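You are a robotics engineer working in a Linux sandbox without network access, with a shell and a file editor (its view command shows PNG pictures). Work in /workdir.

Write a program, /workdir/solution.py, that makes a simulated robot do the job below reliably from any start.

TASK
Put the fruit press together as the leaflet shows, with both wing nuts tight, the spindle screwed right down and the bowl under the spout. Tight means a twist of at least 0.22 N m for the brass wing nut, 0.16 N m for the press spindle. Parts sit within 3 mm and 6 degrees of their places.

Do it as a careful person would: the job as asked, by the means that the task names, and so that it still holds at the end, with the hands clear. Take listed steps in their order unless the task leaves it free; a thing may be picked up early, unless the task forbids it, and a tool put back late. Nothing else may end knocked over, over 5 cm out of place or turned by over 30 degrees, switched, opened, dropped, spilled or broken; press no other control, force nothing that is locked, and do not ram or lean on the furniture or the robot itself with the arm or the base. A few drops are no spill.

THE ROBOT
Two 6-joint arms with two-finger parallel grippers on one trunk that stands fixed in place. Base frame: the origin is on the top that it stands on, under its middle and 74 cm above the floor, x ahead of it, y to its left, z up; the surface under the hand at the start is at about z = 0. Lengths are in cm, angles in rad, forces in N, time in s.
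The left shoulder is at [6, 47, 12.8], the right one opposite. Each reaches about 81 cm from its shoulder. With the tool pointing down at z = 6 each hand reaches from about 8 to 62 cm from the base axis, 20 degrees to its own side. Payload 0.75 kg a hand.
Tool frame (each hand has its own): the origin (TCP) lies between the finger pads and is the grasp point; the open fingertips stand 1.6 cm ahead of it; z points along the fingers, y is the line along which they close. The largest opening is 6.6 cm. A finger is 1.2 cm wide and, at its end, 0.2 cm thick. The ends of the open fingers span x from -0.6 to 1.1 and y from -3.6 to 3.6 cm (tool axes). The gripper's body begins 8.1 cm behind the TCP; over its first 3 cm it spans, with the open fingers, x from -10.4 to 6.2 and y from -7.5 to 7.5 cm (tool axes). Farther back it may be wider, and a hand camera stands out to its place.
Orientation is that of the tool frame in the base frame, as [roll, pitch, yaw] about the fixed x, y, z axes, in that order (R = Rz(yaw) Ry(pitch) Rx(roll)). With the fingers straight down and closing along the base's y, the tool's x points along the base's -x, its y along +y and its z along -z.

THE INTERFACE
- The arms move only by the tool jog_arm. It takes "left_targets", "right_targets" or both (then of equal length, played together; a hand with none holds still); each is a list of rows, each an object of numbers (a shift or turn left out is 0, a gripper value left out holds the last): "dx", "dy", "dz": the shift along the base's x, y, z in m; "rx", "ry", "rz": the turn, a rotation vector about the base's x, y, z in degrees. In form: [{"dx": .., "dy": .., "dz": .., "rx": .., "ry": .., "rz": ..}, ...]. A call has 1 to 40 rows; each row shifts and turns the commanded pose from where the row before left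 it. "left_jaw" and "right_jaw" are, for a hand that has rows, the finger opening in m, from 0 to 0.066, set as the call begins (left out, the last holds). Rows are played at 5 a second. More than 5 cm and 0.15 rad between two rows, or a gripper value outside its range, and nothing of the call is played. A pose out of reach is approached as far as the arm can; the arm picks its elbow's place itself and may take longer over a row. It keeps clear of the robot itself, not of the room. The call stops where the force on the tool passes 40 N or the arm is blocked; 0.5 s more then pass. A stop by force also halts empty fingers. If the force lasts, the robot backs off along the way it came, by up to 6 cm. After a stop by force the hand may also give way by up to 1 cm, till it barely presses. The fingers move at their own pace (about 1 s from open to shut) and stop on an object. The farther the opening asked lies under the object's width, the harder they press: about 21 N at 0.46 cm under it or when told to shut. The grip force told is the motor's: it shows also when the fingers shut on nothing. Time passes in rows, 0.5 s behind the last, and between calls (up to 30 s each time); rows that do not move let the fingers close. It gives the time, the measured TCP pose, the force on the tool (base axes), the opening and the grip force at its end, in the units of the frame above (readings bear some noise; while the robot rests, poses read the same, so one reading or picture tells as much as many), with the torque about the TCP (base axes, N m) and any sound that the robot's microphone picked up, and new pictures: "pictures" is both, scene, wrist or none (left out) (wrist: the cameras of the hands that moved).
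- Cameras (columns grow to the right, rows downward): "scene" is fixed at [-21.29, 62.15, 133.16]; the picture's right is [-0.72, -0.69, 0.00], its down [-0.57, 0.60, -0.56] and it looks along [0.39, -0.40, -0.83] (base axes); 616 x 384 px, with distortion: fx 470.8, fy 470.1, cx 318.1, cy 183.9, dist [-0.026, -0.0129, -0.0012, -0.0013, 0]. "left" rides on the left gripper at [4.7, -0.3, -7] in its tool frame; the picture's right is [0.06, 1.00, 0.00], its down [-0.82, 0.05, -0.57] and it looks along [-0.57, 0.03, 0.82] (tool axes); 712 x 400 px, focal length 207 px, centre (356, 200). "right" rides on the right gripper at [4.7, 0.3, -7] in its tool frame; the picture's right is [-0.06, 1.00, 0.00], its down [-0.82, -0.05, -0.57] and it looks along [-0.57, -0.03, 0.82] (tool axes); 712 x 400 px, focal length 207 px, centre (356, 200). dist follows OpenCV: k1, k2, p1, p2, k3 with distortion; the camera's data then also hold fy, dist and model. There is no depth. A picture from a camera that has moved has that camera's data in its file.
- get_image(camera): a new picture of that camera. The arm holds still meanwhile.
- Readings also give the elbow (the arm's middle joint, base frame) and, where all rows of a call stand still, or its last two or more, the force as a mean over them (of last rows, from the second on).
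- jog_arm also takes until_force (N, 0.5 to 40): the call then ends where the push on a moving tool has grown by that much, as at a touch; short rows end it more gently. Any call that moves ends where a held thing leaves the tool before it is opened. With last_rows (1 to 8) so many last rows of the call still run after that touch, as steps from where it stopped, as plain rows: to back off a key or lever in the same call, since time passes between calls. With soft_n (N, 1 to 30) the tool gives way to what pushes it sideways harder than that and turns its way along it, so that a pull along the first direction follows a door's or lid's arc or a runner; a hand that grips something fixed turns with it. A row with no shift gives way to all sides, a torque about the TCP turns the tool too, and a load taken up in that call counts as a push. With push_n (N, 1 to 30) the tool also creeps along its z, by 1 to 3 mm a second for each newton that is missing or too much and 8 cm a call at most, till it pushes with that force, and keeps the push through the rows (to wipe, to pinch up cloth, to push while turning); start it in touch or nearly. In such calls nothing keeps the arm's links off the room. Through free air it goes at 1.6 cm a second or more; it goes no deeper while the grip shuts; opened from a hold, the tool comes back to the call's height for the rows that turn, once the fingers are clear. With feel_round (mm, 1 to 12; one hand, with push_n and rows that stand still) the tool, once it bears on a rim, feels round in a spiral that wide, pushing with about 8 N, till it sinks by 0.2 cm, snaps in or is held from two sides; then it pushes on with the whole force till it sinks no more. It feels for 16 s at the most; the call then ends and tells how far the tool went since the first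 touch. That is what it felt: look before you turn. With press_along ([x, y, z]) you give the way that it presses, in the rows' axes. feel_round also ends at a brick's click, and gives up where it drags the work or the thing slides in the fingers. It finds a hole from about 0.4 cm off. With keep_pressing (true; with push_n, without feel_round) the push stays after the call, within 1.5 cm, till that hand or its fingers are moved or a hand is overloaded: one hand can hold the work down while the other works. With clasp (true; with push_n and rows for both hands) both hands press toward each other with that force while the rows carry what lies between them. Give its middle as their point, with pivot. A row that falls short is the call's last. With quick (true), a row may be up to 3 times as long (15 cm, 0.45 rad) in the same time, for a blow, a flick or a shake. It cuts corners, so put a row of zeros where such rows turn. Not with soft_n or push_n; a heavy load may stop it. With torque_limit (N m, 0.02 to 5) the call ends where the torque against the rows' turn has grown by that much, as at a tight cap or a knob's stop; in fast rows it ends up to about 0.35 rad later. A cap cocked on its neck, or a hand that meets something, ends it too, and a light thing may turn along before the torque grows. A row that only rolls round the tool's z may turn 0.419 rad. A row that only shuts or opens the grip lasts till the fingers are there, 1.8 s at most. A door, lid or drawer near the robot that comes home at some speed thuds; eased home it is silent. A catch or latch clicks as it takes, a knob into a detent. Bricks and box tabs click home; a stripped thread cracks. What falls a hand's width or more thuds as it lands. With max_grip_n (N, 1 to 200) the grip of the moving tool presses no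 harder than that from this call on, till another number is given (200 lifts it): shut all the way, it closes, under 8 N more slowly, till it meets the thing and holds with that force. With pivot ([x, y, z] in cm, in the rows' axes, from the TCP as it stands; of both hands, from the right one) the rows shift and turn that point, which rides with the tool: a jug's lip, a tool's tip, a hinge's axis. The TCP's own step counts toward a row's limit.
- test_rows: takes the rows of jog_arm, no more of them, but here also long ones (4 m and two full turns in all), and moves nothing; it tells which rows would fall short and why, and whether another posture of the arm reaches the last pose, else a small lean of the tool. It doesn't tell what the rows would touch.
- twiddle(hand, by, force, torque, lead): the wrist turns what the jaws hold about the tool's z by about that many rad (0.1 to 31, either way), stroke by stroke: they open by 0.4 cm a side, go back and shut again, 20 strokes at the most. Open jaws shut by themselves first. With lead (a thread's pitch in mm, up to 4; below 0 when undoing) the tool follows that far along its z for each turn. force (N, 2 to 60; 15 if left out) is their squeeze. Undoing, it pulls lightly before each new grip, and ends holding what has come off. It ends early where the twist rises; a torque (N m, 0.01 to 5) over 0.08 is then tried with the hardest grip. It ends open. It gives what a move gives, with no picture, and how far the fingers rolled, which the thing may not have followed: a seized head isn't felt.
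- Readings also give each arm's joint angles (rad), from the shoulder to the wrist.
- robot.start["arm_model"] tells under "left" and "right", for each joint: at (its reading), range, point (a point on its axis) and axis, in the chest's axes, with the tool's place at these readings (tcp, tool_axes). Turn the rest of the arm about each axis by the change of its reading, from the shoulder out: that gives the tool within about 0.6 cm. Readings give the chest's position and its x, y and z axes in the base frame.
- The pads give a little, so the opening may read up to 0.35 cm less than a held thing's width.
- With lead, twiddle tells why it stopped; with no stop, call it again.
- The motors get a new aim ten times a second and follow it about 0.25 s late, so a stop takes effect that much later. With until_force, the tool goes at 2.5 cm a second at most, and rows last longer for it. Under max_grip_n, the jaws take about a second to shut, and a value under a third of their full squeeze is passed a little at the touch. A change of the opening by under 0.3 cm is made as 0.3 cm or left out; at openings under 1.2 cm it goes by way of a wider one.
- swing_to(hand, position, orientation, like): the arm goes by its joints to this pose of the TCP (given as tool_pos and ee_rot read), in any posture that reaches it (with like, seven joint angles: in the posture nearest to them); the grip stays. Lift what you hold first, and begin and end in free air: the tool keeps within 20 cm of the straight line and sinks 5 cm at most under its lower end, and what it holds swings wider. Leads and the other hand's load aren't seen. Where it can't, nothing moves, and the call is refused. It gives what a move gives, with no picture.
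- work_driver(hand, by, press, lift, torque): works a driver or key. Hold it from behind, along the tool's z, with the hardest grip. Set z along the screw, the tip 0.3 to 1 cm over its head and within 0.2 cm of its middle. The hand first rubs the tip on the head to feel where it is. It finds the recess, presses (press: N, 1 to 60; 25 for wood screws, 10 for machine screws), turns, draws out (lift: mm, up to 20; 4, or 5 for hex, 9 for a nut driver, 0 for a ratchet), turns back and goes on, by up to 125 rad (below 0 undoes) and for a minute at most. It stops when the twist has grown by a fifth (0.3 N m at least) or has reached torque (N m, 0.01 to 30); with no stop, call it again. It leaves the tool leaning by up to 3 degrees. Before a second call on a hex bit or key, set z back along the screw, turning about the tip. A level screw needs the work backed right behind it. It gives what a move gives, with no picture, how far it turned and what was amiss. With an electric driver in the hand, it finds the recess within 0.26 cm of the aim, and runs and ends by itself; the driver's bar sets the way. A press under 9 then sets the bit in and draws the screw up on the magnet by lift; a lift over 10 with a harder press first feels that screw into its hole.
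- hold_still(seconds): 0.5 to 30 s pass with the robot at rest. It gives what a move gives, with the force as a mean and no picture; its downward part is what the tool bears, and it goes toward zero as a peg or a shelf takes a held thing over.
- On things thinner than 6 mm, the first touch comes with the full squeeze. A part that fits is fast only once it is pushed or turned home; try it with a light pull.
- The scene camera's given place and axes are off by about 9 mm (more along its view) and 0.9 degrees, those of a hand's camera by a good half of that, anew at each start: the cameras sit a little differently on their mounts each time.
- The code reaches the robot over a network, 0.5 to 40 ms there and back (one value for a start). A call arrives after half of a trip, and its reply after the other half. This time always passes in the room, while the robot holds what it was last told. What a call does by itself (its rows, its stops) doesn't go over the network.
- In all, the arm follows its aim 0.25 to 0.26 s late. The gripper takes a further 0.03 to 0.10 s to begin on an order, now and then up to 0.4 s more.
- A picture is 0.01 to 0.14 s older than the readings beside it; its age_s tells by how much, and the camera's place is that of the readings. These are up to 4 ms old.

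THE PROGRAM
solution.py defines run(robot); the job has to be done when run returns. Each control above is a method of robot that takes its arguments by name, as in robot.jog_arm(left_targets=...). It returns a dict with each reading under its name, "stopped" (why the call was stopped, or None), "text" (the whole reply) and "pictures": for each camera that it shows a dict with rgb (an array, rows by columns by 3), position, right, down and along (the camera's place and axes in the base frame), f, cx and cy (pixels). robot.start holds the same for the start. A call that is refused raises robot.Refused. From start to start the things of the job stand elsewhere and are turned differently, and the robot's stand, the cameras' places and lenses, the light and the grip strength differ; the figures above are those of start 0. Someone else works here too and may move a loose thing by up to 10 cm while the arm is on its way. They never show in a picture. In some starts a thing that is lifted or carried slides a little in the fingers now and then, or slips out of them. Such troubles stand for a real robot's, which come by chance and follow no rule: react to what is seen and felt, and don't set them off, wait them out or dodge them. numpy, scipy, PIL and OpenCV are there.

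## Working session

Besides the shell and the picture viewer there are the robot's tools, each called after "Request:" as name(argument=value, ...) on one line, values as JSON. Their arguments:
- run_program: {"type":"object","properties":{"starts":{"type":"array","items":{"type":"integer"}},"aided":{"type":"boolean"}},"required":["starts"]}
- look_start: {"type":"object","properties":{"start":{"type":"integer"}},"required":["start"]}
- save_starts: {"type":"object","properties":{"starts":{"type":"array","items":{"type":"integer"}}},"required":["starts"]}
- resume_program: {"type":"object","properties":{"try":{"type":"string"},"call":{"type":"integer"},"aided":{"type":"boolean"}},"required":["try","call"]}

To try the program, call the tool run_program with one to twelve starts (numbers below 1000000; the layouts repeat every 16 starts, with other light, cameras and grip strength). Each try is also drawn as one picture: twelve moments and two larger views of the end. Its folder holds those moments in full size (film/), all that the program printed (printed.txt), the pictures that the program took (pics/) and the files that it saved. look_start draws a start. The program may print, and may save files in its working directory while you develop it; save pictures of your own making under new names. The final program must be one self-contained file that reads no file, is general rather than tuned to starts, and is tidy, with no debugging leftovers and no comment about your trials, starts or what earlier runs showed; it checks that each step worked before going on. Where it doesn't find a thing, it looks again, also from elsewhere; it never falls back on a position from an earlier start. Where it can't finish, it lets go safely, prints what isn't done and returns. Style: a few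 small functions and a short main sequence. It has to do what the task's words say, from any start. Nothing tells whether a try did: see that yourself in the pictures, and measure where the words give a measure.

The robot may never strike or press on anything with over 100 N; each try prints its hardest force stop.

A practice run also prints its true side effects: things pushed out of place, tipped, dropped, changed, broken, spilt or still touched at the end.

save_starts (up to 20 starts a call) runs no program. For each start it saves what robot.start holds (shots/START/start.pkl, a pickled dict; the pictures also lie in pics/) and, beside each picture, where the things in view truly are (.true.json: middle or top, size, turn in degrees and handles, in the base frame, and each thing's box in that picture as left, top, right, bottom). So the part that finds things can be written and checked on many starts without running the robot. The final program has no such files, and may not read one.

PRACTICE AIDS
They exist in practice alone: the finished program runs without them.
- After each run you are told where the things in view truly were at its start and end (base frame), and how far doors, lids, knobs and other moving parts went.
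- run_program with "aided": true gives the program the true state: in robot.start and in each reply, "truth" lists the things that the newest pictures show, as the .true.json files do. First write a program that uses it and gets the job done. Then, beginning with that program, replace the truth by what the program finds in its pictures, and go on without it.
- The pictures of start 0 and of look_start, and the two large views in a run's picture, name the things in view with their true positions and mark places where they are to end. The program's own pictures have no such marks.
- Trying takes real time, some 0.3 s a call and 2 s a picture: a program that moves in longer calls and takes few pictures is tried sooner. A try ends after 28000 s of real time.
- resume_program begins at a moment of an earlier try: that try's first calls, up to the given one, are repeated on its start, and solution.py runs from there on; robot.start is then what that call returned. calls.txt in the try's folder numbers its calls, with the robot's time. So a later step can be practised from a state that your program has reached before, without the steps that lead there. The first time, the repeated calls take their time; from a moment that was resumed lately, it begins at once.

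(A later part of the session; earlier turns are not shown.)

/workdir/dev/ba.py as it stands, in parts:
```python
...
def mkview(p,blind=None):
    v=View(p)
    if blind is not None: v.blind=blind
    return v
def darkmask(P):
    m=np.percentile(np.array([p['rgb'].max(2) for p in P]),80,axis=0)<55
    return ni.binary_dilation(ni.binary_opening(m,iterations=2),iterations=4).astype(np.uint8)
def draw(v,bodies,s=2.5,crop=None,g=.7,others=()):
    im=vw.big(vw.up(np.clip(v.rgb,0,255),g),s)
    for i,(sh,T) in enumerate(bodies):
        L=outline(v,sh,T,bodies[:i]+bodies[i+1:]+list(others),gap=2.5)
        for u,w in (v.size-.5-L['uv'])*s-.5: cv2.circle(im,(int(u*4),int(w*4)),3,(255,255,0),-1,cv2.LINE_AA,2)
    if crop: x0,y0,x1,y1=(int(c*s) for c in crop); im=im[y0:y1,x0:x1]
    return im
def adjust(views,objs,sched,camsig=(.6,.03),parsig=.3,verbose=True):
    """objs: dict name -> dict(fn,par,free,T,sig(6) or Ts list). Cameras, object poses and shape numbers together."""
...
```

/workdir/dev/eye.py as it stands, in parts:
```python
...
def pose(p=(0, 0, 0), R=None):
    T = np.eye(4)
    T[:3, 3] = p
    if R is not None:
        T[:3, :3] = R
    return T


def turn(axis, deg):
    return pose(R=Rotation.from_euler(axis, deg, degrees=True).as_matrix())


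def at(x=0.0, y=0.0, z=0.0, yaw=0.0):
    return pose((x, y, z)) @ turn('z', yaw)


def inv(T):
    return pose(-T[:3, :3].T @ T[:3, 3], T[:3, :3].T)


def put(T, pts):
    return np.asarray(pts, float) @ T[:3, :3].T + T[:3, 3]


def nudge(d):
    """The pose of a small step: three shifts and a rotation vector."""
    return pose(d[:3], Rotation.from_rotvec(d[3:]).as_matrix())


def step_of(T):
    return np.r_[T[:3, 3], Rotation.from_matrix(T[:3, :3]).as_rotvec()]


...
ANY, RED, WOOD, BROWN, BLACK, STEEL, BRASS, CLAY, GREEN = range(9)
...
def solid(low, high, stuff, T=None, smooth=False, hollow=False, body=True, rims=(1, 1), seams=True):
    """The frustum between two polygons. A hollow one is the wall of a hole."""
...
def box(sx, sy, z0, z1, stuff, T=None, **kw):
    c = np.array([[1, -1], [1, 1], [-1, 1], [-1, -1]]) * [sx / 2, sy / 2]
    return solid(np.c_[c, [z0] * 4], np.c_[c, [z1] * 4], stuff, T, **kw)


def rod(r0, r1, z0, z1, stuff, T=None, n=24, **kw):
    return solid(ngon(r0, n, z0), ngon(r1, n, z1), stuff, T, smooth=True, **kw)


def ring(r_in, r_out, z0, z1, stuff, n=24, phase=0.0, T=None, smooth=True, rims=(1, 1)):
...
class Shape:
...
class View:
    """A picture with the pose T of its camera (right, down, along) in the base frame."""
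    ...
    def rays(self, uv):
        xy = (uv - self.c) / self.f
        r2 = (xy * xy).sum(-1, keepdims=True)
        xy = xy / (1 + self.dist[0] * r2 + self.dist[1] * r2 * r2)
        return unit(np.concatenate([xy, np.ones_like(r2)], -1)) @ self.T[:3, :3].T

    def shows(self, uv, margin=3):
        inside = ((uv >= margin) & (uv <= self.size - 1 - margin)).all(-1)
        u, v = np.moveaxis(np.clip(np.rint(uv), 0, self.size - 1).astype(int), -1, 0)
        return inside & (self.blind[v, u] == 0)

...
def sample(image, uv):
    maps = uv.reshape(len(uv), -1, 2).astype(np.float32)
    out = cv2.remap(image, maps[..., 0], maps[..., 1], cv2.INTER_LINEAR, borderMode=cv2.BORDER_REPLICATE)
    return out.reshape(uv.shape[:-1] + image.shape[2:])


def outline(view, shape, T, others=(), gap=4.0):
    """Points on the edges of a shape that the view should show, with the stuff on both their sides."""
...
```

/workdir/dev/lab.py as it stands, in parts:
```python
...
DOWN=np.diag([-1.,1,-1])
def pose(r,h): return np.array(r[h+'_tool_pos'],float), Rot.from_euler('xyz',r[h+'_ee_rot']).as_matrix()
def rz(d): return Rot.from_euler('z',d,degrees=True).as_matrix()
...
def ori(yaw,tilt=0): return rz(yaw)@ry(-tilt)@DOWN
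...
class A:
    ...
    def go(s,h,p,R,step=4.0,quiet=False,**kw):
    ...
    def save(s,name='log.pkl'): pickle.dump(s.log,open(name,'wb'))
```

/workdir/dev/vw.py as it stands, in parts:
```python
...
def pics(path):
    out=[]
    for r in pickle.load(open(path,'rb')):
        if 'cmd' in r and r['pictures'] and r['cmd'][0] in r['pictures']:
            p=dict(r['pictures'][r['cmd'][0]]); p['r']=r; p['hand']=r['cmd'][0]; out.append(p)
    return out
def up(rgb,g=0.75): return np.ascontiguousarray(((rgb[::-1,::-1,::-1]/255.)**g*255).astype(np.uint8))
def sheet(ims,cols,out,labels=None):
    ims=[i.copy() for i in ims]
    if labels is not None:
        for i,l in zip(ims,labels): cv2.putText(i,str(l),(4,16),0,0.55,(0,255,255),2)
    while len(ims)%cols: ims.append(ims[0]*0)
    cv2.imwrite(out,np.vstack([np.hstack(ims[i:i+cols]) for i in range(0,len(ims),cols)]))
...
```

View /workdir/v/a.png

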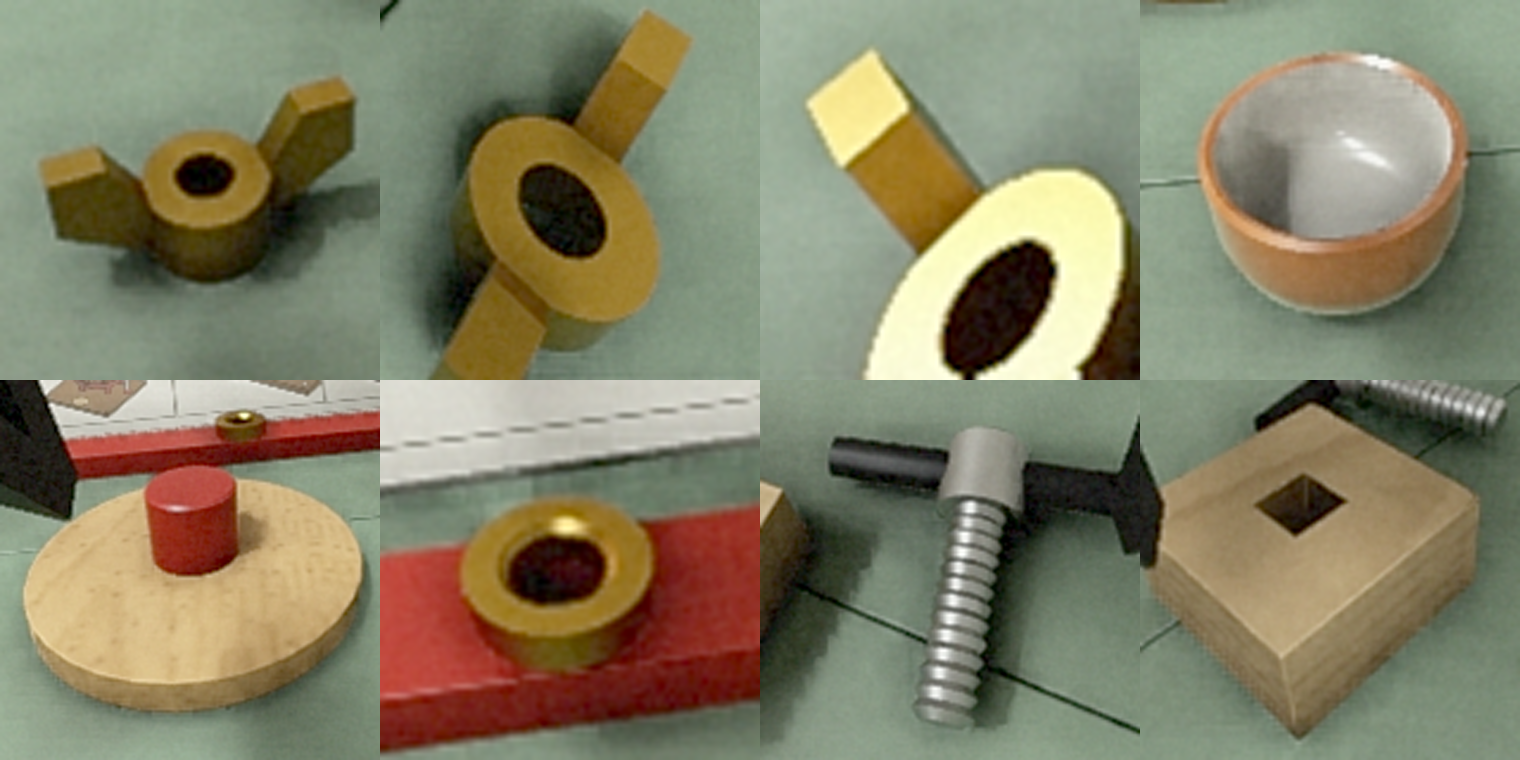

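```bash
cd /workdir/dev; cat >> models0.py <<'EOF'
def ns(p): return type('P',(),p)
def stave(p): return box(1.2,4.4,0,8,WOOD)
def rack(p):
    g=ns(p); return box(g.a,g.b,0,g.h,WOOD)
def hoop(p):
    g=ns(p); c=1/np.cos(np.pi/8)
    return ring(g.ai*c,g.ao*c,g.z1,g.h,BLACK,8,g.ph,smooth=False)+ring(g.as_*c,g.ao*c,0,g.z1,BLACK,8,g.ph,smooth=False,rims=(1,0))
def grid(p):
    g=ns(p); s=box(g.l0,g.w,g.z,g.h,WOOD)
    for k in (-1,1): s+=box(g.l1,g.w,g.z,g.h,WOOD,at(0,k*g.y))+box(g.rw,g.rl,0,g.z,WOOD,at(k*g.x))
    return s
def plate(p):
    g=ns(p); return rod(g.r,g.r,0,g.z,WOOD,n=40)+rod(g.k,g.k,g.z,g.h,RED)
def block(p):
    g=ns(p); return box(g.a,g.a,0,g.h,BROWN)
def beam(p):
    g=ns(p); s=box(g.l,g.w,0,g.z,RED)+rod(g.r,g.r,g.z,g.h,BRASS)+rod(g.ri,g.ri,g.z,g.h+.01,BRASS,hollow=True,rims=(0,1),seams=False)
    for k in (-1,1): s+=rod(g.hr,g.hr,0,g.z+.01,RED,at(k*g.hx),n=12,hollow=True,rims=(0,1),seams=False)
    return s
def nut(p):
    g=ns(p); s=rod(g.r,g.r,0,g.h,BRASS,n=20)+rod(g.ri,g.ri,0,g.h+.01,BRASS,n=12,hollow=True,rims=(0,1),seams=False)
    w=np.array([[g.x0,g.z0],[g.x1,g.z1],[g.x1,g.z2],[g.x2,g.z2],[g.x0,g.z3]])
    for k in (0,180): s+=solid(np.c_[w,[-g.t]*5],np.c_[w,[g.t]*5],BRASS,turn('z',k)@turn('x',90))
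    return s
def bowl(p):
    g=ns(p); return rod(g.r0,g.r1,0,g.z1,CLAY,rims=(1,0))+rod(g.r1,g.r2,g.z1,g.z2,CLAY,rims=(0,0))+rod(g.r2,g.r3,g.z2,g.h,CLAY,rims=(0,1))+rod(g.ri,g.ri,g.z2,g.h+.01,CLAY,hollow=True,rims=(0,1),seams=False)
def spindle(p):
    g=ns(p); T=at(z=g.bz)@turn('y',90)
    return rod(g.r,g.r,0,g.z,STEEL,n=16,rims=(1,0))+rod(g.hr,g.hr,g.z,g.h,STEEL)+rod(g.br,g.br,-g.bl,g.bl,BLACK,T,n=16)
def stand(p):
    g=ns(p); return box(g.a,g.a,0,g.h,WOOD)+box(g.b,g.b,0,g.h+.01,WOOD,hollow=True,rims=(0,1),seams=False)
PAR=dict(rack=dict(a=17,b=14,h=2.4),hoop=dict(ai=6.7,ao=7.85,as_=7.5,z1=1.2,h=1.7,ph=22.5),grid=dict(l0=10.6,l1=7.4,w=1.5,z=.8,h=1.6,y=3.65,rw=1.3,rl=8.8,x=2.4),
 plate=dict(r=5.8,z=1.2,k=1.4,h=3.8),block=dict(a=4.6,h=2.4),beam=dict(l=27,w=3,z=1.4,r=1.4,h=2.2,ri=.8,hr=.55,hx=11.8),
 nut=dict(r=.9,h=1.2,ri=.4,x0=.8,z0=.2,x1=2.2,z1=1.1,z2=2.1,x2=1.5,z3=1.1,t=.25),bowl=dict(r0=2.0,r1=2.55,z1=.9,r2=2.75,z2=2,r3=2.8,h=3.3,ri=2.55),
 spindle=dict(r=.6,z=5.1,hr=1.05,h=7.2,br=.55,bl=4.2,bz=6.2),stand=dict(a=6.4,h=3.4,b=1.6))
EOF
cat >> ba.py <<'EOF'
def shift_init(v,bodies,R=24):
    g=v.rgb; gx=cv2.Sobel(g,-1,1,0)/4; gy=cv2.Sobel(g,-1,0,1)/4; nrm=np.linalg.norm(g,axis=2)+60
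    Ls=[outline(v,s,T,bodies[:i]+bodies[i+1:]) for i,(s,T) in enumerate(bodies)]
    uv=np.vstack([L['uv'] for L in Ls]); n=np.vstack([L['normal'] for L in Ls]); k=max(1,len(uv)//300); uv=uv[::k]; n=n[::k]
    d=np.stack(np.meshgrid(np.arange(-R,R+1.),np.arange(-R,R+1.)),-1).reshape(-1,2)
    q=uv[:,None]+d[None]
    s=np.linalg.norm(sample(gx,q)*n[:,None,:1]+sample(gy,q)*n[:,None,1:],axis=2)/sample(nrm,q)*v.shows(q)
    s=(s*s/(s*s+.01)).mean(0); s=cv2.GaussianBlur(s.reshape(2*R+1,-1),(0,0),1.).ravel(); b=d[s.argmax()]; c=uv.mean(0)
    r0,r1=v.rays(np.array([c+b,c])); v.T=pose(v.T[:3,3],nudge(np.r_[0,0,0,np.cross(r0,r1)])[:3,:3]@v.T[:3,:3])
    return b
EOF
cat > m2.py <<'EOF'
from ba import *; from models0 import *; import models0
P=vw.pics('../runs/005_start0/log.pkl'); bl={'right':darkmask(P[:31]),'left':darkmask(P[31:39])}
V=[mkview(p,bl[p['hand']]) for p in P]
par,Tp,Ts=pickle.load(open('m1.pkl','rb'))
par.update(l0=6.2,l1=7.0,sp0=5.6,sp1=5.9,lw=1.8)
tr=P[0]['r']['truth']
def tp(n): return [at(*t['centre'][:2],t['foot_top_z'][0],t['yaw']) for t in tr if t['name']==n]
fix=[.03,.03,1e-3,1e-4,1e-4,.006]
def O(k,T,sig=fix,free=None,**kw): return dict(fn=getattr(models0,k),par=dict(PAR.get(k,{})),free=list(PAR.get(k,{})) if free is None else free,T=T,sig=sig,**kw)
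loose=[1,1,1e-3,1e-4,1e-4,.1]
objs=dict(press=dict(fn=press,par=par,free=list(par),T=Tp,sig=loose),stave=O('stave',tp('press stave')),rack=O('rack',[at(37.05,17.4,0,-63)],loose),
 hoop=O('hoop',tp('press hoop'),free=['ai','ao','as_','z1','h']),grid=O('grid',tp('drain grid')),plate=O('plate',tp('pressing plate')),block=O('block',tp('packing block'),far=25),
 beam=O('beam',tp('cross beam')),nut=O('nut',tp('brass wing nut'),far=22),bowl=O('bowl',tp('cider bowl'),far=25),
 spindle=O('spindle',[at(45,-63.9,1.1,101)@turn('x',90)@at(z=-3.6)],[.2,.2,.2,.1,.1,.03],far=22),stand=O('stand',[at(39.5,-56.6,0,-6)],[1,1,1e-3,1e-4,1e-4,.3],far=25))
sh={k:Shape(o['fn'](o['par'])) for k,o in objs.items()}
for i,v in enumerate(V):
    v.T0=v.T.copy()
    if i<14 and i!=8: v.T=Ts[i]
    else:
        if i==8: v.T=pose(v.T[:3,3]+[.2,-.4,-.3],nudge(np.radians([0,0,0,-.6,2,-1.7]))[:3,:3]@v.T[:3,:3])
        B=[(sh[k],T) for k,o in objs.items() for T in o['T'] if np.linalg.norm(T[:3,3]-v.T[:3,3])<(30 if i>13 else 50) and k not in('rack','stand')]
        print(i,shift_init(v,B),end=' ')
adjust(V,objs,[(10,4,0),(8,3,0),(8,3,0),(8,3,1),(8,3,1),(6,2,1),(6,2,1),(4,1.5,1),(4,1.5,1),(4,1,1),(4,1,1)],camsig=(.8,.06))
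B=[(Shape(o['fn'](o['par'])),T) for o in objs.values() for T in o['T']]
vw.sheet([draw(V[i],B,1.35,(190,140,522,400)) for i in (8,16,18,19,21,23,25,26,28,30,32,34,36,37,39,42)],4,'../v/a.png',(8,16,18,19,21,23,25,26,28,30,32,34,36,37,39,42))
pickle.dump((objs,[v.T for v in V]),open('m2.pkl','wb'))
EOF
time python3 m2.py
```

```text
8 [ 2. -5.] 14 [-3. 11.] 15 [-8.  4.] 16 [14.  8.] 17 [-11.   9.] 18 [-8.  8.] 19 [-13.   4.] 20 [-8. 11.] 21 [-14.  -1.] 22 [-21.  -7.] 23 [-4. 11.] 24 [-15.   6.] 25 [ -8. -14.] 26 [ 1. 12.] 27 [-21.   8.] 28 [-18.   9.] 29 [-3.  9.] 30 [ 4. 13.] 31 [-17.  13.] 32 [-20.  10.] 33 [ 2. 17.] 34 [ 6. 20.] 35 [ -9. -12.] 36 [-21.   5.] 37 [ 5. 13.] 38 [-22. -12.] 39 [-3.  2.] 40 [-20.   0.] 41 [ 1. 22.] 42 [-13.  13.] support [0.63 0.68 0.68 0.7  0.65 0.62 0.63 0.64 0.65 0.62 0.6  0.66 0.65 0.68 0.74 0.71 0.71 0.73 0.74 0.57 0.52 0.55 0.33 0.58 0.62 0.56 0.48 0.47 0.43 0.74 0.71 0.56 0.63 0.59 0.64 0.29 0.65 0.6  0.64
 0.51 0.53 0.45 0.49]
rms [0.6  0.59 0.62 0.6  0.69 0.67 0.61 0.61 0.6  0.65 0.66 0.59 0.61 0.57 0.36 0.47 0.52 0.5  0.37 0.61 0.68 0.57 0.88 0.54 0.61 0.65 0.76 0.72 0.84 0.45 0.52 0.79 0.67 0.77 0.71 0.92 0.61 0.64 0.59
 0.91 0.84 0.86 0.74]
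press {'bx0': -16.73, 'bx1': 10.12, 'by': 14.15, 'bz': 1.24, 'mr': 3.08, 'mx': -13.0, 'sx': 1.43, 'sr': 0.48, 'sz': 0.23, 'ri': 8.85, 'ro': 9.38, 'rb': 9.35, 'floor': 6.22, 'rim': 7.43, 'under': 5.54, 'wt': 0.0, 'wl': 3.52, 'wall': 7.78, 'pr': 7.11, 'wr': 0.92, 'el': 1.41, 'eo': -0.2, 'er': 2.56, 'py': 12.03, 'prr': 0.82, 'fz': 2.94, 'sh': 16.7, 'str': 0.34, 'top': 19.53, 'f0': 1.36, 'f1': 1.49, 'f2': 0.96, 'fm': 2.03, 'lw': 2.19, 'l0': 6.3, 'l1': 6.3, 'spx': -11.8, 'spt': 0.34, 'sp0': 5.95, 'sp1': 5.88, 'sp2': 6.97, 'spy': 1.03, 'spw': 2.34} [(array([40.77, -9.42, -0.  ]), np.float64(0.4))]
stave {} [(array([31.24, 21.17,  0.6 ]), np.float64(-62.6)), (array([33.11, 17.58,  0.6 ]), np.float64(-62.7))]
rack {'a': 16.84, 'b': 13.43, 'h': 2.2} [(array([36.91, 17.6 , -0.  ]), np.float64(-62.2))]
hoop {'ai': 6.41, 'ao': 7.51, 'as_': 7.13, 'z1': 1.37, 'h': 1.36} [(array([64.43, 37.64, -0.  ]), np.float64(166.4))]
grid {'l0': 11.32, 'l1': 7.37, 'w': 1.48, 'z': 0.31, 'h': 1.12, 'y': 3.68, 'rw': 1.22, 'rl': 8.89, 'x': 2.55} [(array([21.81, 38.95,  0.  ]), np.float64(-123.4))]
plate {'r': 5.9, 'z': 1.09, 'k': 1.61, 'h': 3.68} [(array([ 40.25, -36.13,   0.  ]), np.float64(-6.9))]
block {'a': 4.51, 'h': 2.27} [(array([ 29.77, -67.92,   0.  ]), np.float64(-41.3))]
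beam {'l': 27.3, 'w': 3.08, 'z': 1.32, 'r': 1.47, 'h': 2.13, 'ri': 0.81, 'hr': 0.46, 'hx': 11.94} [(array([ 51.49, -38.82,  -0.  ]), np.float64(-88.0))]
nut {'r': 0.91, 'h': 1.12, 'ri': 0.44, 'x0': 0.85, 'z0': 0.17, 'x1': 2.23, 'z1': 1.08, 'z2': 2.04, 'x2': 1.41, 'z3': 1.12, 't': 0.25} [(array([ 23.97, -54.71,  -0.  ]), np.float64(-91.0)), (array([ 31.97, -55.9 ,  -0.  ]), np.float64(143.1))]
bowl {'r0': 2.37, 'r1': 2.63, 'z1': 0.75, 'r2': 2.67, 'z2': 2.08, 'r3': 2.73, 'h': 3.17, 'ri': 2.73} [(array([ 24.65, -40.08,  -0.  ]), np.float64(-91.0))]
spindle {'r': 0.47, 'z': 4.68, 'hr': 1.03, 'h': 6.8, 'br': 0.58, 'bl': 4.31, 'bz': 5.92} [(array([ 41.79, -64.89,   1.22]), np.float64(103.1))]
stand {'a': 6.06, 'h': 3.0, 'b': 2.1} [(array([ 39.5 , -56.54,   0.  ]), np.float64(0.8))]
real	0m29.552s
user	0m37.846s
sys	0m0.472s
```

View /workdir/v/a.png

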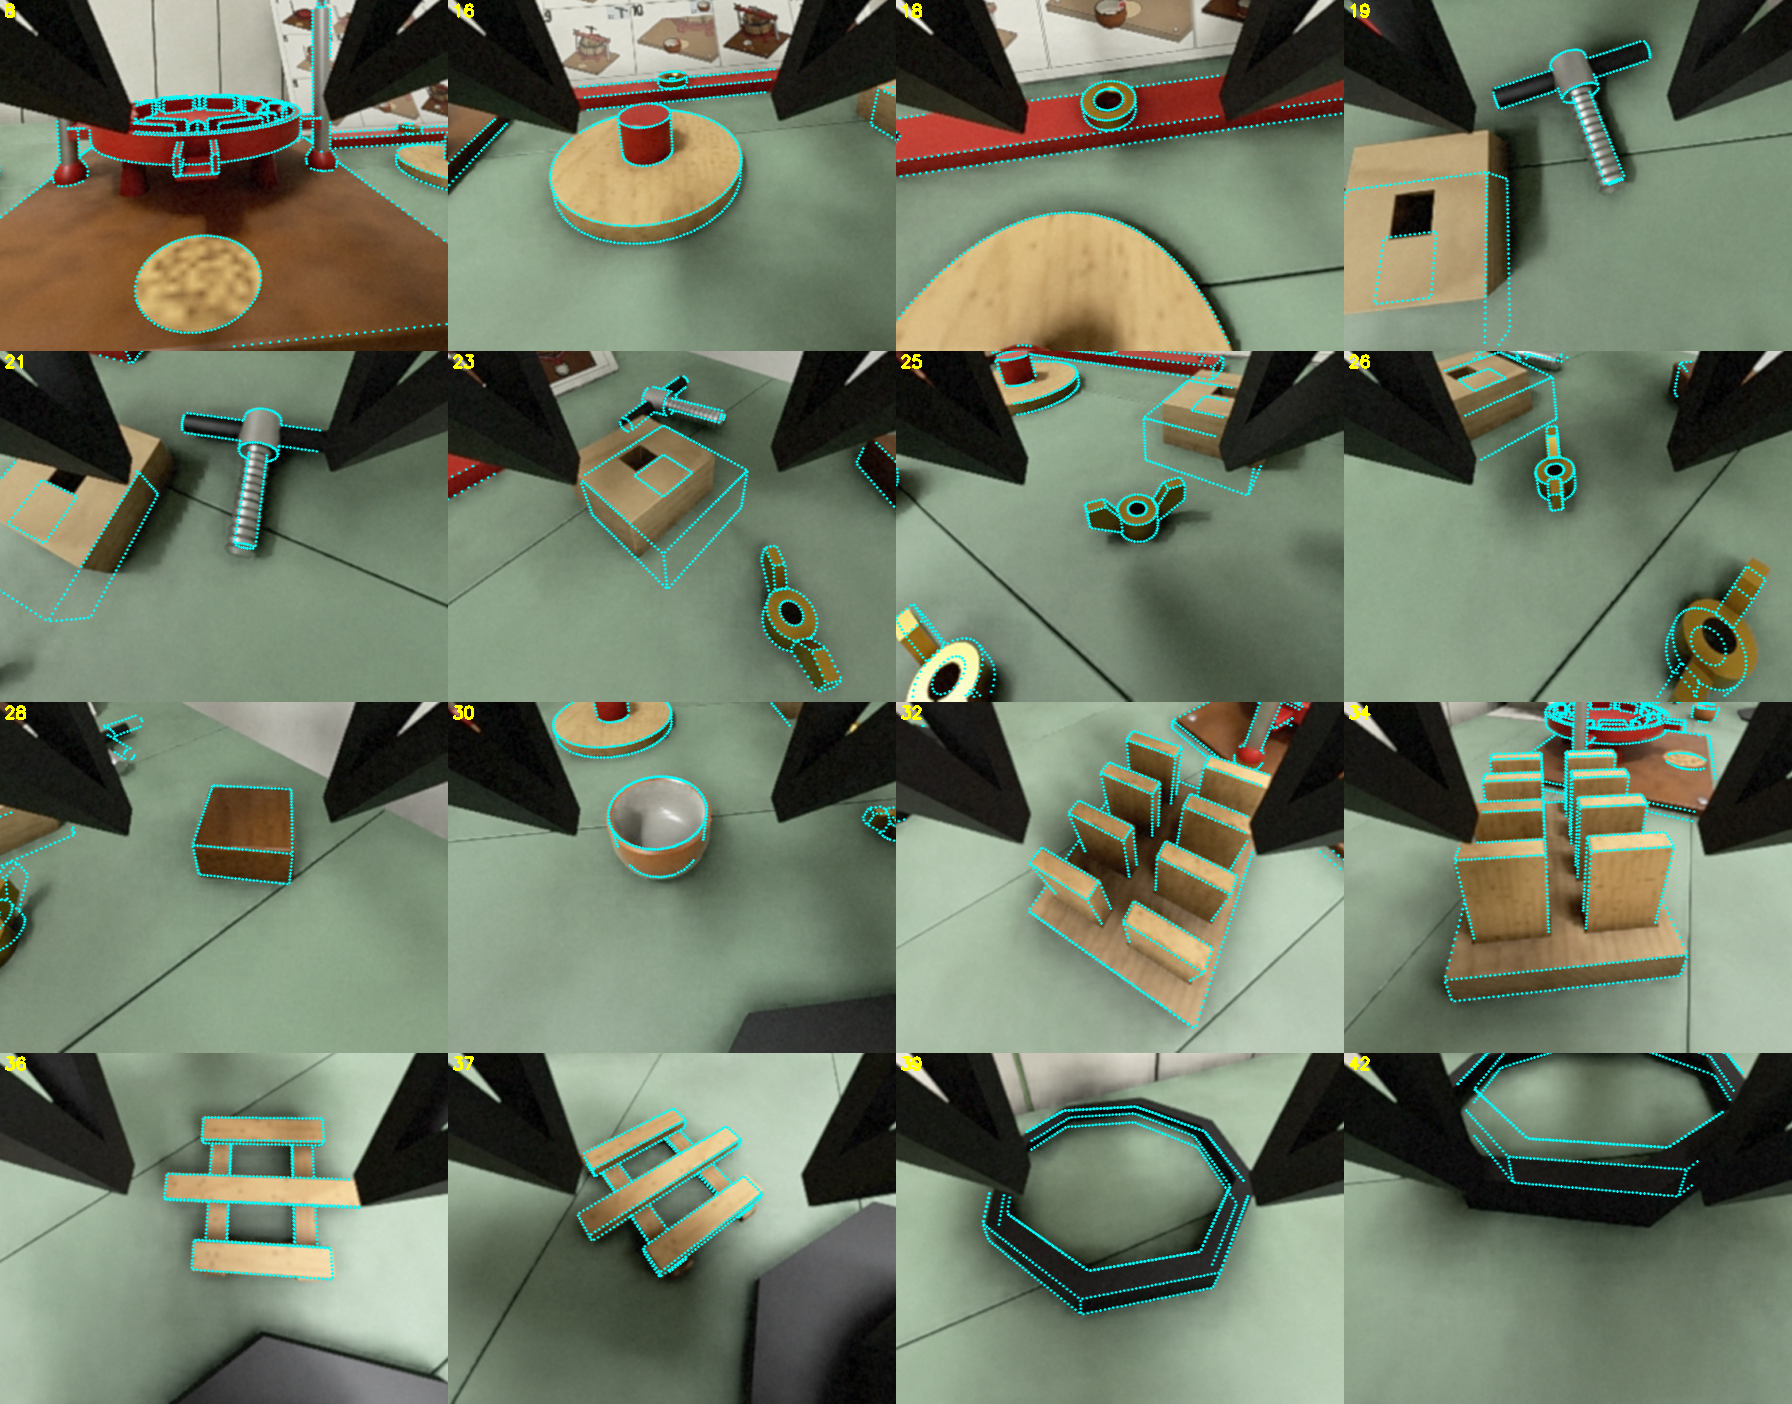

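```bash
cd /workdir/dev; cat > m3.py <<'EOF'
from ba import *; from models0 import *; import models0
P=vw.pics('../runs/005_start0/log.pkl'); bl={'right':darkmask(P[:31]),'left':darkmask(P[31:39])}
V=[mkview(p,bl[p['hand']]) for p in P]
objs,Ts=pickle.load(open('m2.pkl','rb'))
for v,T in zip(V,Ts): v.T0=v.T.copy(); v.T=T
for k,o in objs.items():
    o.pop('par0')
    if k in PAR and k not in('rack','nut'): o['par']=dict(PAR[k])
    if k not in('press','rack','spindle','stand'): o['T']=o['T0']
p=objs['press']['par']
for k in p: p[k]*=.99
p.update(wt=.3,pr=6.85,wr=.9,eo=0,el=1.25,er=2.44,wl=3.35,l0=6.2,l1=7.0,lw=2.0,sp0=5.55,sp1=5.9,spt=.3,floor=6.35)
objs['press']['free']=[k for k in p if k not in('l0','sp1','f0','f1','f2','fm','lw')]
objs['plate']['par'].update(k=1.6,z=1.2); objs['beam']['par'].update(hx=11.8,r=1.45,hr=.46)
for k,f in dict(grid=('l0','h','rl'),plate=('r','h'),block=('a','h'),beam=('l','w','h'),nut=('x1',),bowl=('r3','h'),spindle=('bl','h','r'),hoop=('ao','h')).items():
    objs[k]['free']=[q for q in objs[k]['free'] if q not in f]
objs['stand']['T']=objs['stand']['T0']=[at(41.6,-56.8,0,1)]; objs['stand']['par'].update(a=6,h=3,b=1.5); objs['stand']['far']=20
objs['spindle']['T']=objs['spindle']['T0']=[at(45,-63.9,1.1,101)@turn('x',90)@at(z=-3.6)]
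keep=[i for i in range(39) if i not in(22,26,27,28,35)]
V=[V[i] for i in keep]; objs.pop('hoop')
adjust(V,objs,[(10,4,0),(8,3,0),(6,2,0),(4,1.5,0),(4,1,0),(4,1,1),(4,1,1),(4,.8,1),(4,.8,1),(4,.8,1)],camsig=(.8,.06),parsig=.1)
pickle.dump((objs,{i:v.T for i,v in zip(keep,V)}),open('m3.pkl','wb'))
for i,v in zip(keep,V): print(i,v.T[:3,3]-v.T0[:3,3],np.degrees(step_of(v.T@inv(v.T0))[3:]),end=' | ' if i%2 else '\n')
EOF
time python3 m3.py
```

```text
support [0.7  0.69 0.7  0.71 0.69 0.68 0.67 0.68 0.52 0.67 0.67 0.69 0.68 0.67 0.73 0.71 0.67 0.7  0.72 0.63 0.67 0.69 0.69 0.67 0.69 0.72 0.71 0.67 0.69 0.68 0.68 0.71 0.55 0.64]
rms [0.41 0.42 0.45 0.43 0.45 0.46 0.48 0.49 0.64 0.47 0.48 0.4  0.44 0.48 0.35 0.43 0.48 0.4  0.34 0.48 0.44 0.44 0.41 0.44 0.4  0.43 0.45 0.51 0.48 0.53 0.53 0.47 0.63 0.45]
press {'bx0': -16.42, 'bx1': 9.91, 'by': 13.88, 'bz': 1.32, 'mr': 3.03, 'mx': -12.78, 'sx': 1.39, 'sr': 0.47, 'sz': 0.22, 'ri': 8.69, 'ro': 9.22, 'rb': 9.19, 'floor': 6.41, 'rim': 7.4, 'under': 5.55, 'wt': 0.38, 'wl': 3.35, 'wall': 7.76, 'pr': 6.81, 'wr': 0.88, 'el': 1.28, 'eo': -0.01, 'er': 2.42, 'py': 11.81, 'prr': 0.8, 'fz': 2.99, 'sh': 16.51, 'str': 0.35, 'top': 19.24, 'l1': 6.44, 'spx': -11.6, 'spt': 0.35, 'sp0': 5.65, 'sp2': 6.94, 'spy': 1.01, 'spw': 2.18} [(array([ 41.01, -10.01,   0.  ]), np.float64(-0.0))]
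stave {} [(array([31.32, 21.18,  0.6 ]), np.float64(-62.6)), (array([33.16, 17.62,  0.6 ]), np.float64(-62.8))]
rack {'a': 17.0, 'b': 13.25, 'h': 2.2} [(array([37.05, 17.4 ,  0.  ]), np.float64(-62.5))]
grid {'l1': 7.14, 'w': 1.4, 'z': 0.77, 'y': 3.49, 'rw': 1.18, 'x': 2.45} [(array([21.79, 38.93,  0.  ]), np.float64(-125.4))]
plate {'z': 1.17, 'k': 1.57} [(array([ 40.3 , -36.25,   0.  ]), np.float64(-7.0))]
block {} [(array([ 29.75, -67.94,  -0.  ]), np.float64(-42.2))]
beam {'z': 1.35, 'r': 1.45, 'ri': 0.89, 'hr': 0.46, 'hx': 11.81} [(array([ 51.4 , -38.99,   0.  ]), np.float64(-88.2))]
nut {'r': 0.92, 'h': 1.17, 'ri': 0.43, 'x0': 0.86, 'z0': 0.21, 'z1': 1.09, 'z2': 2.08, 'x2': 1.41, 'z3': 1.19, 't': 0.25} [(array([ 23.98, -54.67,   0.  ]), np.float64(-91.0)), (array([ 32.01, -55.86,  -0.  ]), np.float64(142.3))]
bowl {'r0': 2.03, 'r1': 2.63, 'z1': 0.87, 'r2': 2.77, 'z2': 1.98, 'ri': 2.51} [(array([ 24.67, -40.08,   0.  ]), np.float64(-91.0))]
spindle {'z': 5.09, 'hr': 1.07, 'br': 0.57, 'bz': 6.31} [(array([ 41.48, -64.69,   1.25]), np.float64(101.4))]
stand {'a': 6.02, 'h': 2.96, 'b': 1.63} [(array([ 41.58, -56.52,   0.  ]), np.float64(0.1))]
0 [ 0.47 -0.55 -0.02] [-0.18  3.27 -1.1 ]
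1 [ 0.33 -0.51 -0.03] [-0.37  3.72 -1.11] | 2 [ 0.17 -0.49 -0.01] [-0.51  3.45 -0.74]
3 [ 0.34 -0.67 -0.13] [-0.77  2.98 -0.41] | 4 [ 0.33 -0.53  0.05] [-0.27  3.66 -1.38]
5 [ 0.5  -0.51 -0.03] [ 0.05  3.44 -1.68] | 6 [ 0.69 -0.64 -0.22] [-0.46  2.83 -2.4 ]
7 [ 0.89 -0.74 -0.37] [-0.7   2.15 -3.02] | 8 [ 0.51 -1.36  0.2 ] [ 0.03  1.62 -1.78]
9 [ 0.54 -0.49  0.04] [-0.51  3.31 -1.97] | 10 [ 0.66 -0.64 -0.19] [-0.47  2.82 -2.6 ]
11 [ 0.39 -0.41 -0.14] [ 0.64  3.57 -1.65] | 12 [ 0.33 -0.38 -0.36] [ 0.53  3.81 -1.57]
13 [ 0.16  0.03 -0.15] [ 1.74  3.29 -0.15] | 14 [ 0.35 -0.1   0.07] [ 1.68  3.5  -1.78]
15 [ 0.18  0.18 -0.15] [ 2.12  3.31 -1.43] | 16 [ 0.59 -0.53 -0.22] [ 0.44  2.65 -3.25]
17 [ 0.44 -0.08  0.08] [ 1.95  3.51 -1.65] | 18 [ 0.27 -0.09 -0.12] [ 1.98  3.19 -2.23]
19 [0.62 0.13 0.03] [ 3.36  2.9  -1.81] | 20 [ 0.64  0.24 -0.01] [ 3.4   2.06 -2.16]
21 [ 0.26  0.22 -0.2 ] [ 2.65  2.23 -2.06] | 23 [ 0.47  0.09 -0.22] [ 2.7   2.27 -2.83] | 24 [ 0.32  0.46 -0.  ] [ 2.68  2.37 -2.43]
25 [ 0.53  0.59 -0.19] [ 3.28  1.14 -1.54] | 29 [0.25 0.13 0.05] [ 1.51  3.31 -2.25] | 30 [ 0.27 -0.13 -0.31] [ 1.06  3.36 -2.15]
31 [ 1.69 -0.37 -0.65] [ 5.54 -0.05 -4.95] | 32 [ 1.97  0.44 -0.74] [ 5.94 -0.62 -5.49]
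33 [ 1.05 -1.14 -0.73] [ 5.33 -0.22 -5.69] | 34 [ 1.52 -0.82 -0.62] [ 5.61 -0.67 -7.23]
36 [ 1.71  0.55 -0.32] [ 5.39  2.23 -6.72]
37 [ 0.79 -0.75 -0.08] [ 6.17  1.36 -4.94] | 38 [ 1.8   1.61 -0.45] [ 5.99 -0.27 -5.46]
real	0m18.638s
user	0m25.151s
sys	0m0.176s
```

```bash
cd /workdir/dev
cat > k1.py <<'EOF'
from ba import *
from scipy.optimize import least_squares
P=vw.pics('../runs/005_start0/log.pkl'); objs,Ts=pickle.load(open('m3.pkl','rb'))
def fk(h,q,frames=False):
    s=-1 if h=='left' else 1; d=np.degrees(q)
    T=at(6,-47*s,12.8,s*d[0]); F=[T]
    T=T@turn('y',d[1]); F.append(T); T=T@at(5.955,0,30)@turn('y',d[2]); F.append(T); T=T@at(0,0,30)@turn('z',s*d[3]); F.append(T); T=T@turn('y',d[4]); F.append(T); T=T@turn('z',s*d[5])@at(z=19.97); F.append(T)
    return F if frames else T
def tool(r,h): return pose(r[h+'_tool_pos'],Rotation.from_euler('xyz',r[h+'_ee_rot']).as_matrix())
def grav(h,q):
    F=fk(h,q,True); m=[(1,[3,0,15],.8),(2,[0,0,17],.9),(5,[0,0,-12],.9)]
    out=[]
    for j in (1,2,4):
        out.append(sum(w*np.cross(put(F[k],c)-F[j][:3,3],[0,0,-9.81])@F[j][:3,1] for k,c,w in m if k>=j)/100)
    return np.array(out)
if __name__=='__main__':
  for h,ids in (('right',[i for i in Ts if i<31 and i!=8]),('left',[31,32,33,34,36])):
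    Q=[np.delete(P[i]['r'][h+'_joint angles'],2) for i in ids]; M=[inv(tool(P[i]['r'],h))@View(P[i]).T for i in ids]
    print(h,'mount',M[0][:3].round(3).tolist(), 'fk check',step_of(inv(fk(h,Q[0]))@tool(P[ids[0]]['r'],h)))
    G=[grav(h,q) for q in Q]
    for name,sig in dict(off=[.1]*6+[.5]*3+[.01]*3+[1e-6]*3+[1e-6]*3,offgrav=[.1]*6+[.5]*3+[.01]*3+[.03]*3+[1e-6]*3,all=[.1]*6+[.5]*3+[.01]*3+[.03]*3+[1]*3).items():
        def res(x):
            o=[]
            for i,q,m,g in zip(ids,Q,M,G):
                dq=x[:6].copy(); dq[[1,2,4]]+=g*x[12:15]
                T=pose(x[15:18])@fk(h,q+dq)@inv(fk(h,q))@tool(P[i]['r'],h)@nudge(x[6:12])@m
                o.append(np.r_[(T[:3,3]-Ts[i][:3,3])/.1,step_of(T@inv(Ts[i]))[3:]/.005])
            return np.r_[np.ravel(o),x/sig]
        r=least_squares(res,np.zeros(18),x_scale=sig,loss='soft_l1'); x=r.x; e=r.fun[:-18].reshape(-1,6)*([.1]*3+[np.degrees(.005)]*3)
        print(name,'off',np.degrees(x[:6]),'mount',x[6:9],np.degrees(x[9:12]),'grav',np.degrees(x[12:15]),x[15:],'\n  rms',np.sqrt((e**2).mean(0)))
    if h=='right': print(np.c_[ids,e,G][:18])
EOF
python3 k1.py
```

```text
right mount [[-0.061, -0.817, -0.574, 4.706], [0.998, -0.05, -0.035, 0.241], [-0.0, -0.575, 0.818, -7.015]] fk check [-0.03 -0.01 -0.01 -0.   -0.    0.  ]
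off off [-0.93  0.26 -0.48  1.91  2.37  0.42] mount [-0.34 -0.05  0.37] [-0.61  0.76  0.  ] grav [-0.  0. -0.] [ 0. -0. -0.] 
  rms [0.26 0.29 0.18 0.16 0.25 0.13]
offgrav off [-0.97  1.05 -2.18  1.93  2.33  0.38] mount [-0.35 -0.03  0.31] [-0.61  0.68  0.  ] grav [-0.12  0.46 -1.47] [ 0. -0. -0.] 
  rms [0.25 0.29 0.1  0.21 0.3  0.11]
all off [-0.46 -0.23  0.92  1.99  2.17  0.85] mount [0.08 0.19 0.12] [-0.48  0.66  0.01] grav [ 0.01 -0.17 -0.18] [ 0.93 -0.3  -0.14] 
  rms [0.05 0.05 0.05 0.12 0.23 0.09]
[[ 0.    0.07  0.02 -0.01 -0.11  0.23 -0.    7.28  4.14  0.05]
 [ 1.   -0.02  0.02  0.03 -0.    0.09  0.04  6.45  4.21  0.07]
 [ 2.    0.02 -0.03 -0.08  0.11  0.16  0.02  6.85  4.16  0.04]
 [ 3.   -0.04 -0.02 -0.06 -0.02  0.18 -0.04  8.34  3.9  -0.02]
 [ 4.    0.01  0.05  0.02 -0.08  0.14 -0.03  8.09  4.14  0.01]
 [ 5.    0.02  0.04  0.03 -0.04  0.11 -0.02  8.04  4.16  0.05]
 [ 6.   -0.01 -0.01 -0.02 -0.02  0.12  0.02  6.52  4.15  0.06]
 [ 7.   -0.02 -0.03  0.01  0.03  0.16 -0.03  3.97  3.99  0.03]
 [ 9.    0.03  0.   -0.   -0.02  0.1   0.03  7.11  3.92 -0.  ]
 [10.    0.01  0.   -0.   -0.06  0.09 -0.02  7.01  3.87  0.06]
 [11.    0.01  0.03  0.01 -0.03 -0.01  0.    5.85  4.3   0.15]
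 [12.   -0.   -0.    0.05 -0.03 -0.   -0.01  3.97  4.46  0.4 ]
 [13.    0.05 -0.03  0.05 -0.16  0.08  0.18  3.6   4.32  0.2 ]
 [14.   -0.03  0.06 -0.   -0.12 -0.1  -0.14  5.26  3.85 -0.03]
 [15.    0.   -0.04 -0.03 -0.05 -0.06  0.07  3.4   3.83  0.16]
 [16.   -0.03 -0.05 -0.15  0.08 -0.27  0.01  2.29  3.68  0.14]
 [17.   -0.06  0.02  0.06 -0.04 -0.27 -0.05  7.87  3.93 -0.11]
 [18.    0.03  0.01 -0.01 -0.08  0.01  0.04  6.03  3.8   0.19]]
left mount [[0.059, -0.818, -0.573, 4.741], [0.998, 0.049, 0.034, -0.131], [0.0, -0.574, 0.819, -7.002]] fk check [-0.01 -0.01  0.05  0.   -0.    0.  ]
off off [ 0.97  1.96 -1.95 -4.2   3.37 -3.99] mount [-0.97  0.62  0.79] [-0.3   0.39  0.04] grav [-0. -0. -0.] [ 0. -0.  0.] 
  rms [0.08 0.13 0.16 0.42 0.09 0.07]
offgrav off [ 1.03  2.83 -2.89 -4.28  3.28 -3.93] mount [-0.96  0.61  0.71] [-0.28  0.25  0.04] grav [-0.14  0.25 -0.95] [ 0. -0.  0.] 
  rms [0.11 0.13 0.09 0.32 0.11 0.07]
all off [ 0.61  1.77 -3.19 -4.35  3.2  -4.33] mount [-0.9   0.66  0.73] [-0.21  0.19  0.04] grav [-0.11  0.57 -1.06] [ 0.21 -0.61  0.  ] 
  rms [0.03 0.05 0.05 0.42 0.11 0.08]
```

```bash
cd /workdir
cat > dev/exp.py <<'EOF'
from lab import *
def run(robot):
    a=A(robot)
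    a.go('left',[30,30,30],DOWN,quiet=True)
    a.go('right',[30,-30,30],DOWN,quiet=True)
    for h,y in (('left',30),('right',-30)):
        for w in (6.6,5,3.5,2,1.2,0):
            r=a.go(h,[40,y*1.5,35],ori(0,55),quiet=True,**{h+'_jaw':w/100})
            r=a.go(h,[40,y*1.5,35],ori(0,55),quiet=True,pictures='wrist'); print(r[h+'_gripper_width'],r[h+'_finger_force'])
    a.go('right',[30,-15,26],ori(90,55),quiet=True,right_jaw=.066)
    for yaw,w in ((-90,0),(-90,3),(-90,6.6),(0,1.2),(-45,1.2)):
        a.go('left',[28,8,28],ori(yaw),quiet=True,left_jaw=w/100)
        r=a.go('right',[30,-15,26],ori(90,55),quiet=True,pictures='both'); print(pose(r,'left')[0],pose(r,'right')[0],r['left_gripper_width'])
    a.save()
EOF
```

```text
(no output)
```

Request:
run_program(starts=[0], aided=true)

```text
start 0: the program ran to its end; ended at 56 s after 37 calls; force stops 0; side effects: none; picture: runs/006_start0/film.png
truly, at the start (base frame, cm): press stave middle [31.3, 21.2, 4.6], turned -63.0 degrees; press stave middle [33.2, 17.6, 4.6], turned -63.0 degrees; press stave middle [35.0, 14.1, 4.6], turned -63.0 degrees; press stave middle [36.9, 10.5, 4.6], turned -63.0 degrees; press stave middle [37.2, 24.2, 4.6], turned -63.0 degrees; press stave middle [39.0, 20.7, 4.6], turned -63.0 degrees; press stave middle [40.9, 17.1, 4.6], turned -63.0 degrees; press stave middle [42.7, 13.6, 4.6], turned -63.0 degrees; press hoop middle [64.4, 37.8, 0.9], turned 166.0 degrees; drain grid middle [21.8, 38.9, 0.8], turned -126.0 degrees; pressing plate middle [40.3, -36.2, 1.9], turned -7.0 degrees; packing block middle [29.8, -67.9, 1.2], turned -42.0 degrees; cross beam middle [51.3, -39.0, 1.1], turned -88.0 degrees; cider bowl middle [24.7, -40.1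, 1.7], turned -91.0 degrees; brass wing nut middle [24.0, -54.7, 1.1], turned -91.0 degrees; brass wing nut middle [32.0, -55.8, 1.1], turned 142.0 degrees
truly, at the end (base frame, cm): press stave middle [31.3, 21.2, 4.6], turned -63.0 degrees; press stave middle [33.2, 17.6, 4.6], turned -63.0 degrees; press stave middle [35.0, 14.1, 4.6], turned -63.0 degrees; press stave middle [36.9, 10.5, 4.6], turned -63.0 degrees; press stave middle [37.2, 24.2, 4.6], turned -63.0 degrees; press stave middle [39.0, 20.7, 4.6], turned -63.0 degrees; press stave middle [40.9, 17.1, 4.6], turned -63.0 degrees; press stave middle [42.7, 13.6, 4.6], turned -63.0 degrees; press hoop middle [64.4, 37.8, 0.9], turned 166.0 degrees; drain grid middle [21.8, 38.9, 0.8], turned -126.0 degrees; pressing plate middle [40.3, -36.2, 1.9], turned -7.0 degrees; packing block middle [29.8, -67.9, 1.2], turned -42.0 degrees; cross beam middle [51.3, -39.0, 1.1], turned -88.0 degrees; cider bowl middle [24.7, -40.1, 1.7], turned -91.0 degrees; brass wing nut middle [24.0, -54.7, 1.1], turned -91.0 degrees; brass wing nut middle [32.0, -55.8, 1.1], turned 142.0 degrees
6.6 0.1
4.99 0.0
3.5 0.0
2.0 0.1
1.2 0.0
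0.0 16.2
6.6 0.1
4.99 0.1
3.5 0.0
2.0 0.1
1.2 0.1
0.0 16.3
[28.    8.22 28.06] [ 29.91 -15.41  25.89] 0.0
[27.98  8.15 28.07] [ 29.92 -15.39  25.92] 2.99
[28.06  8.14 28.06] [ 29.89 -15.38  25.93] 6.6
[28.28  7.81 27.41] [ 29.89 -15.35  25.96] 1.17
[27.92  7.87 27.6 ] [ 29.89 -15.34  25.97] 1.17
```

```bash
cd /workdir/dev; python3 - <<'EOF'
from vw import *
P=pics('../runs/006_start0/log.pkl')
ims=[cv2.resize(up(P[i]['rgb'],.45),None,fx=1.2,fy=1.2,interpolation=cv2.INTER_CUBIC) for i in (6,9)]
sheet(ims,2,'../v/a.png')
ims=[cv2.resize(up(P[i]['rgb'],.45)[0:300,230:490],None,fx=1.7,fy=1.7,interpolation=cv2.INTER_CUBIC) for i in (12,14,15,16)]
sheet(ims,4,'../v/b.png')
EOF
```

```text
(no output)
```

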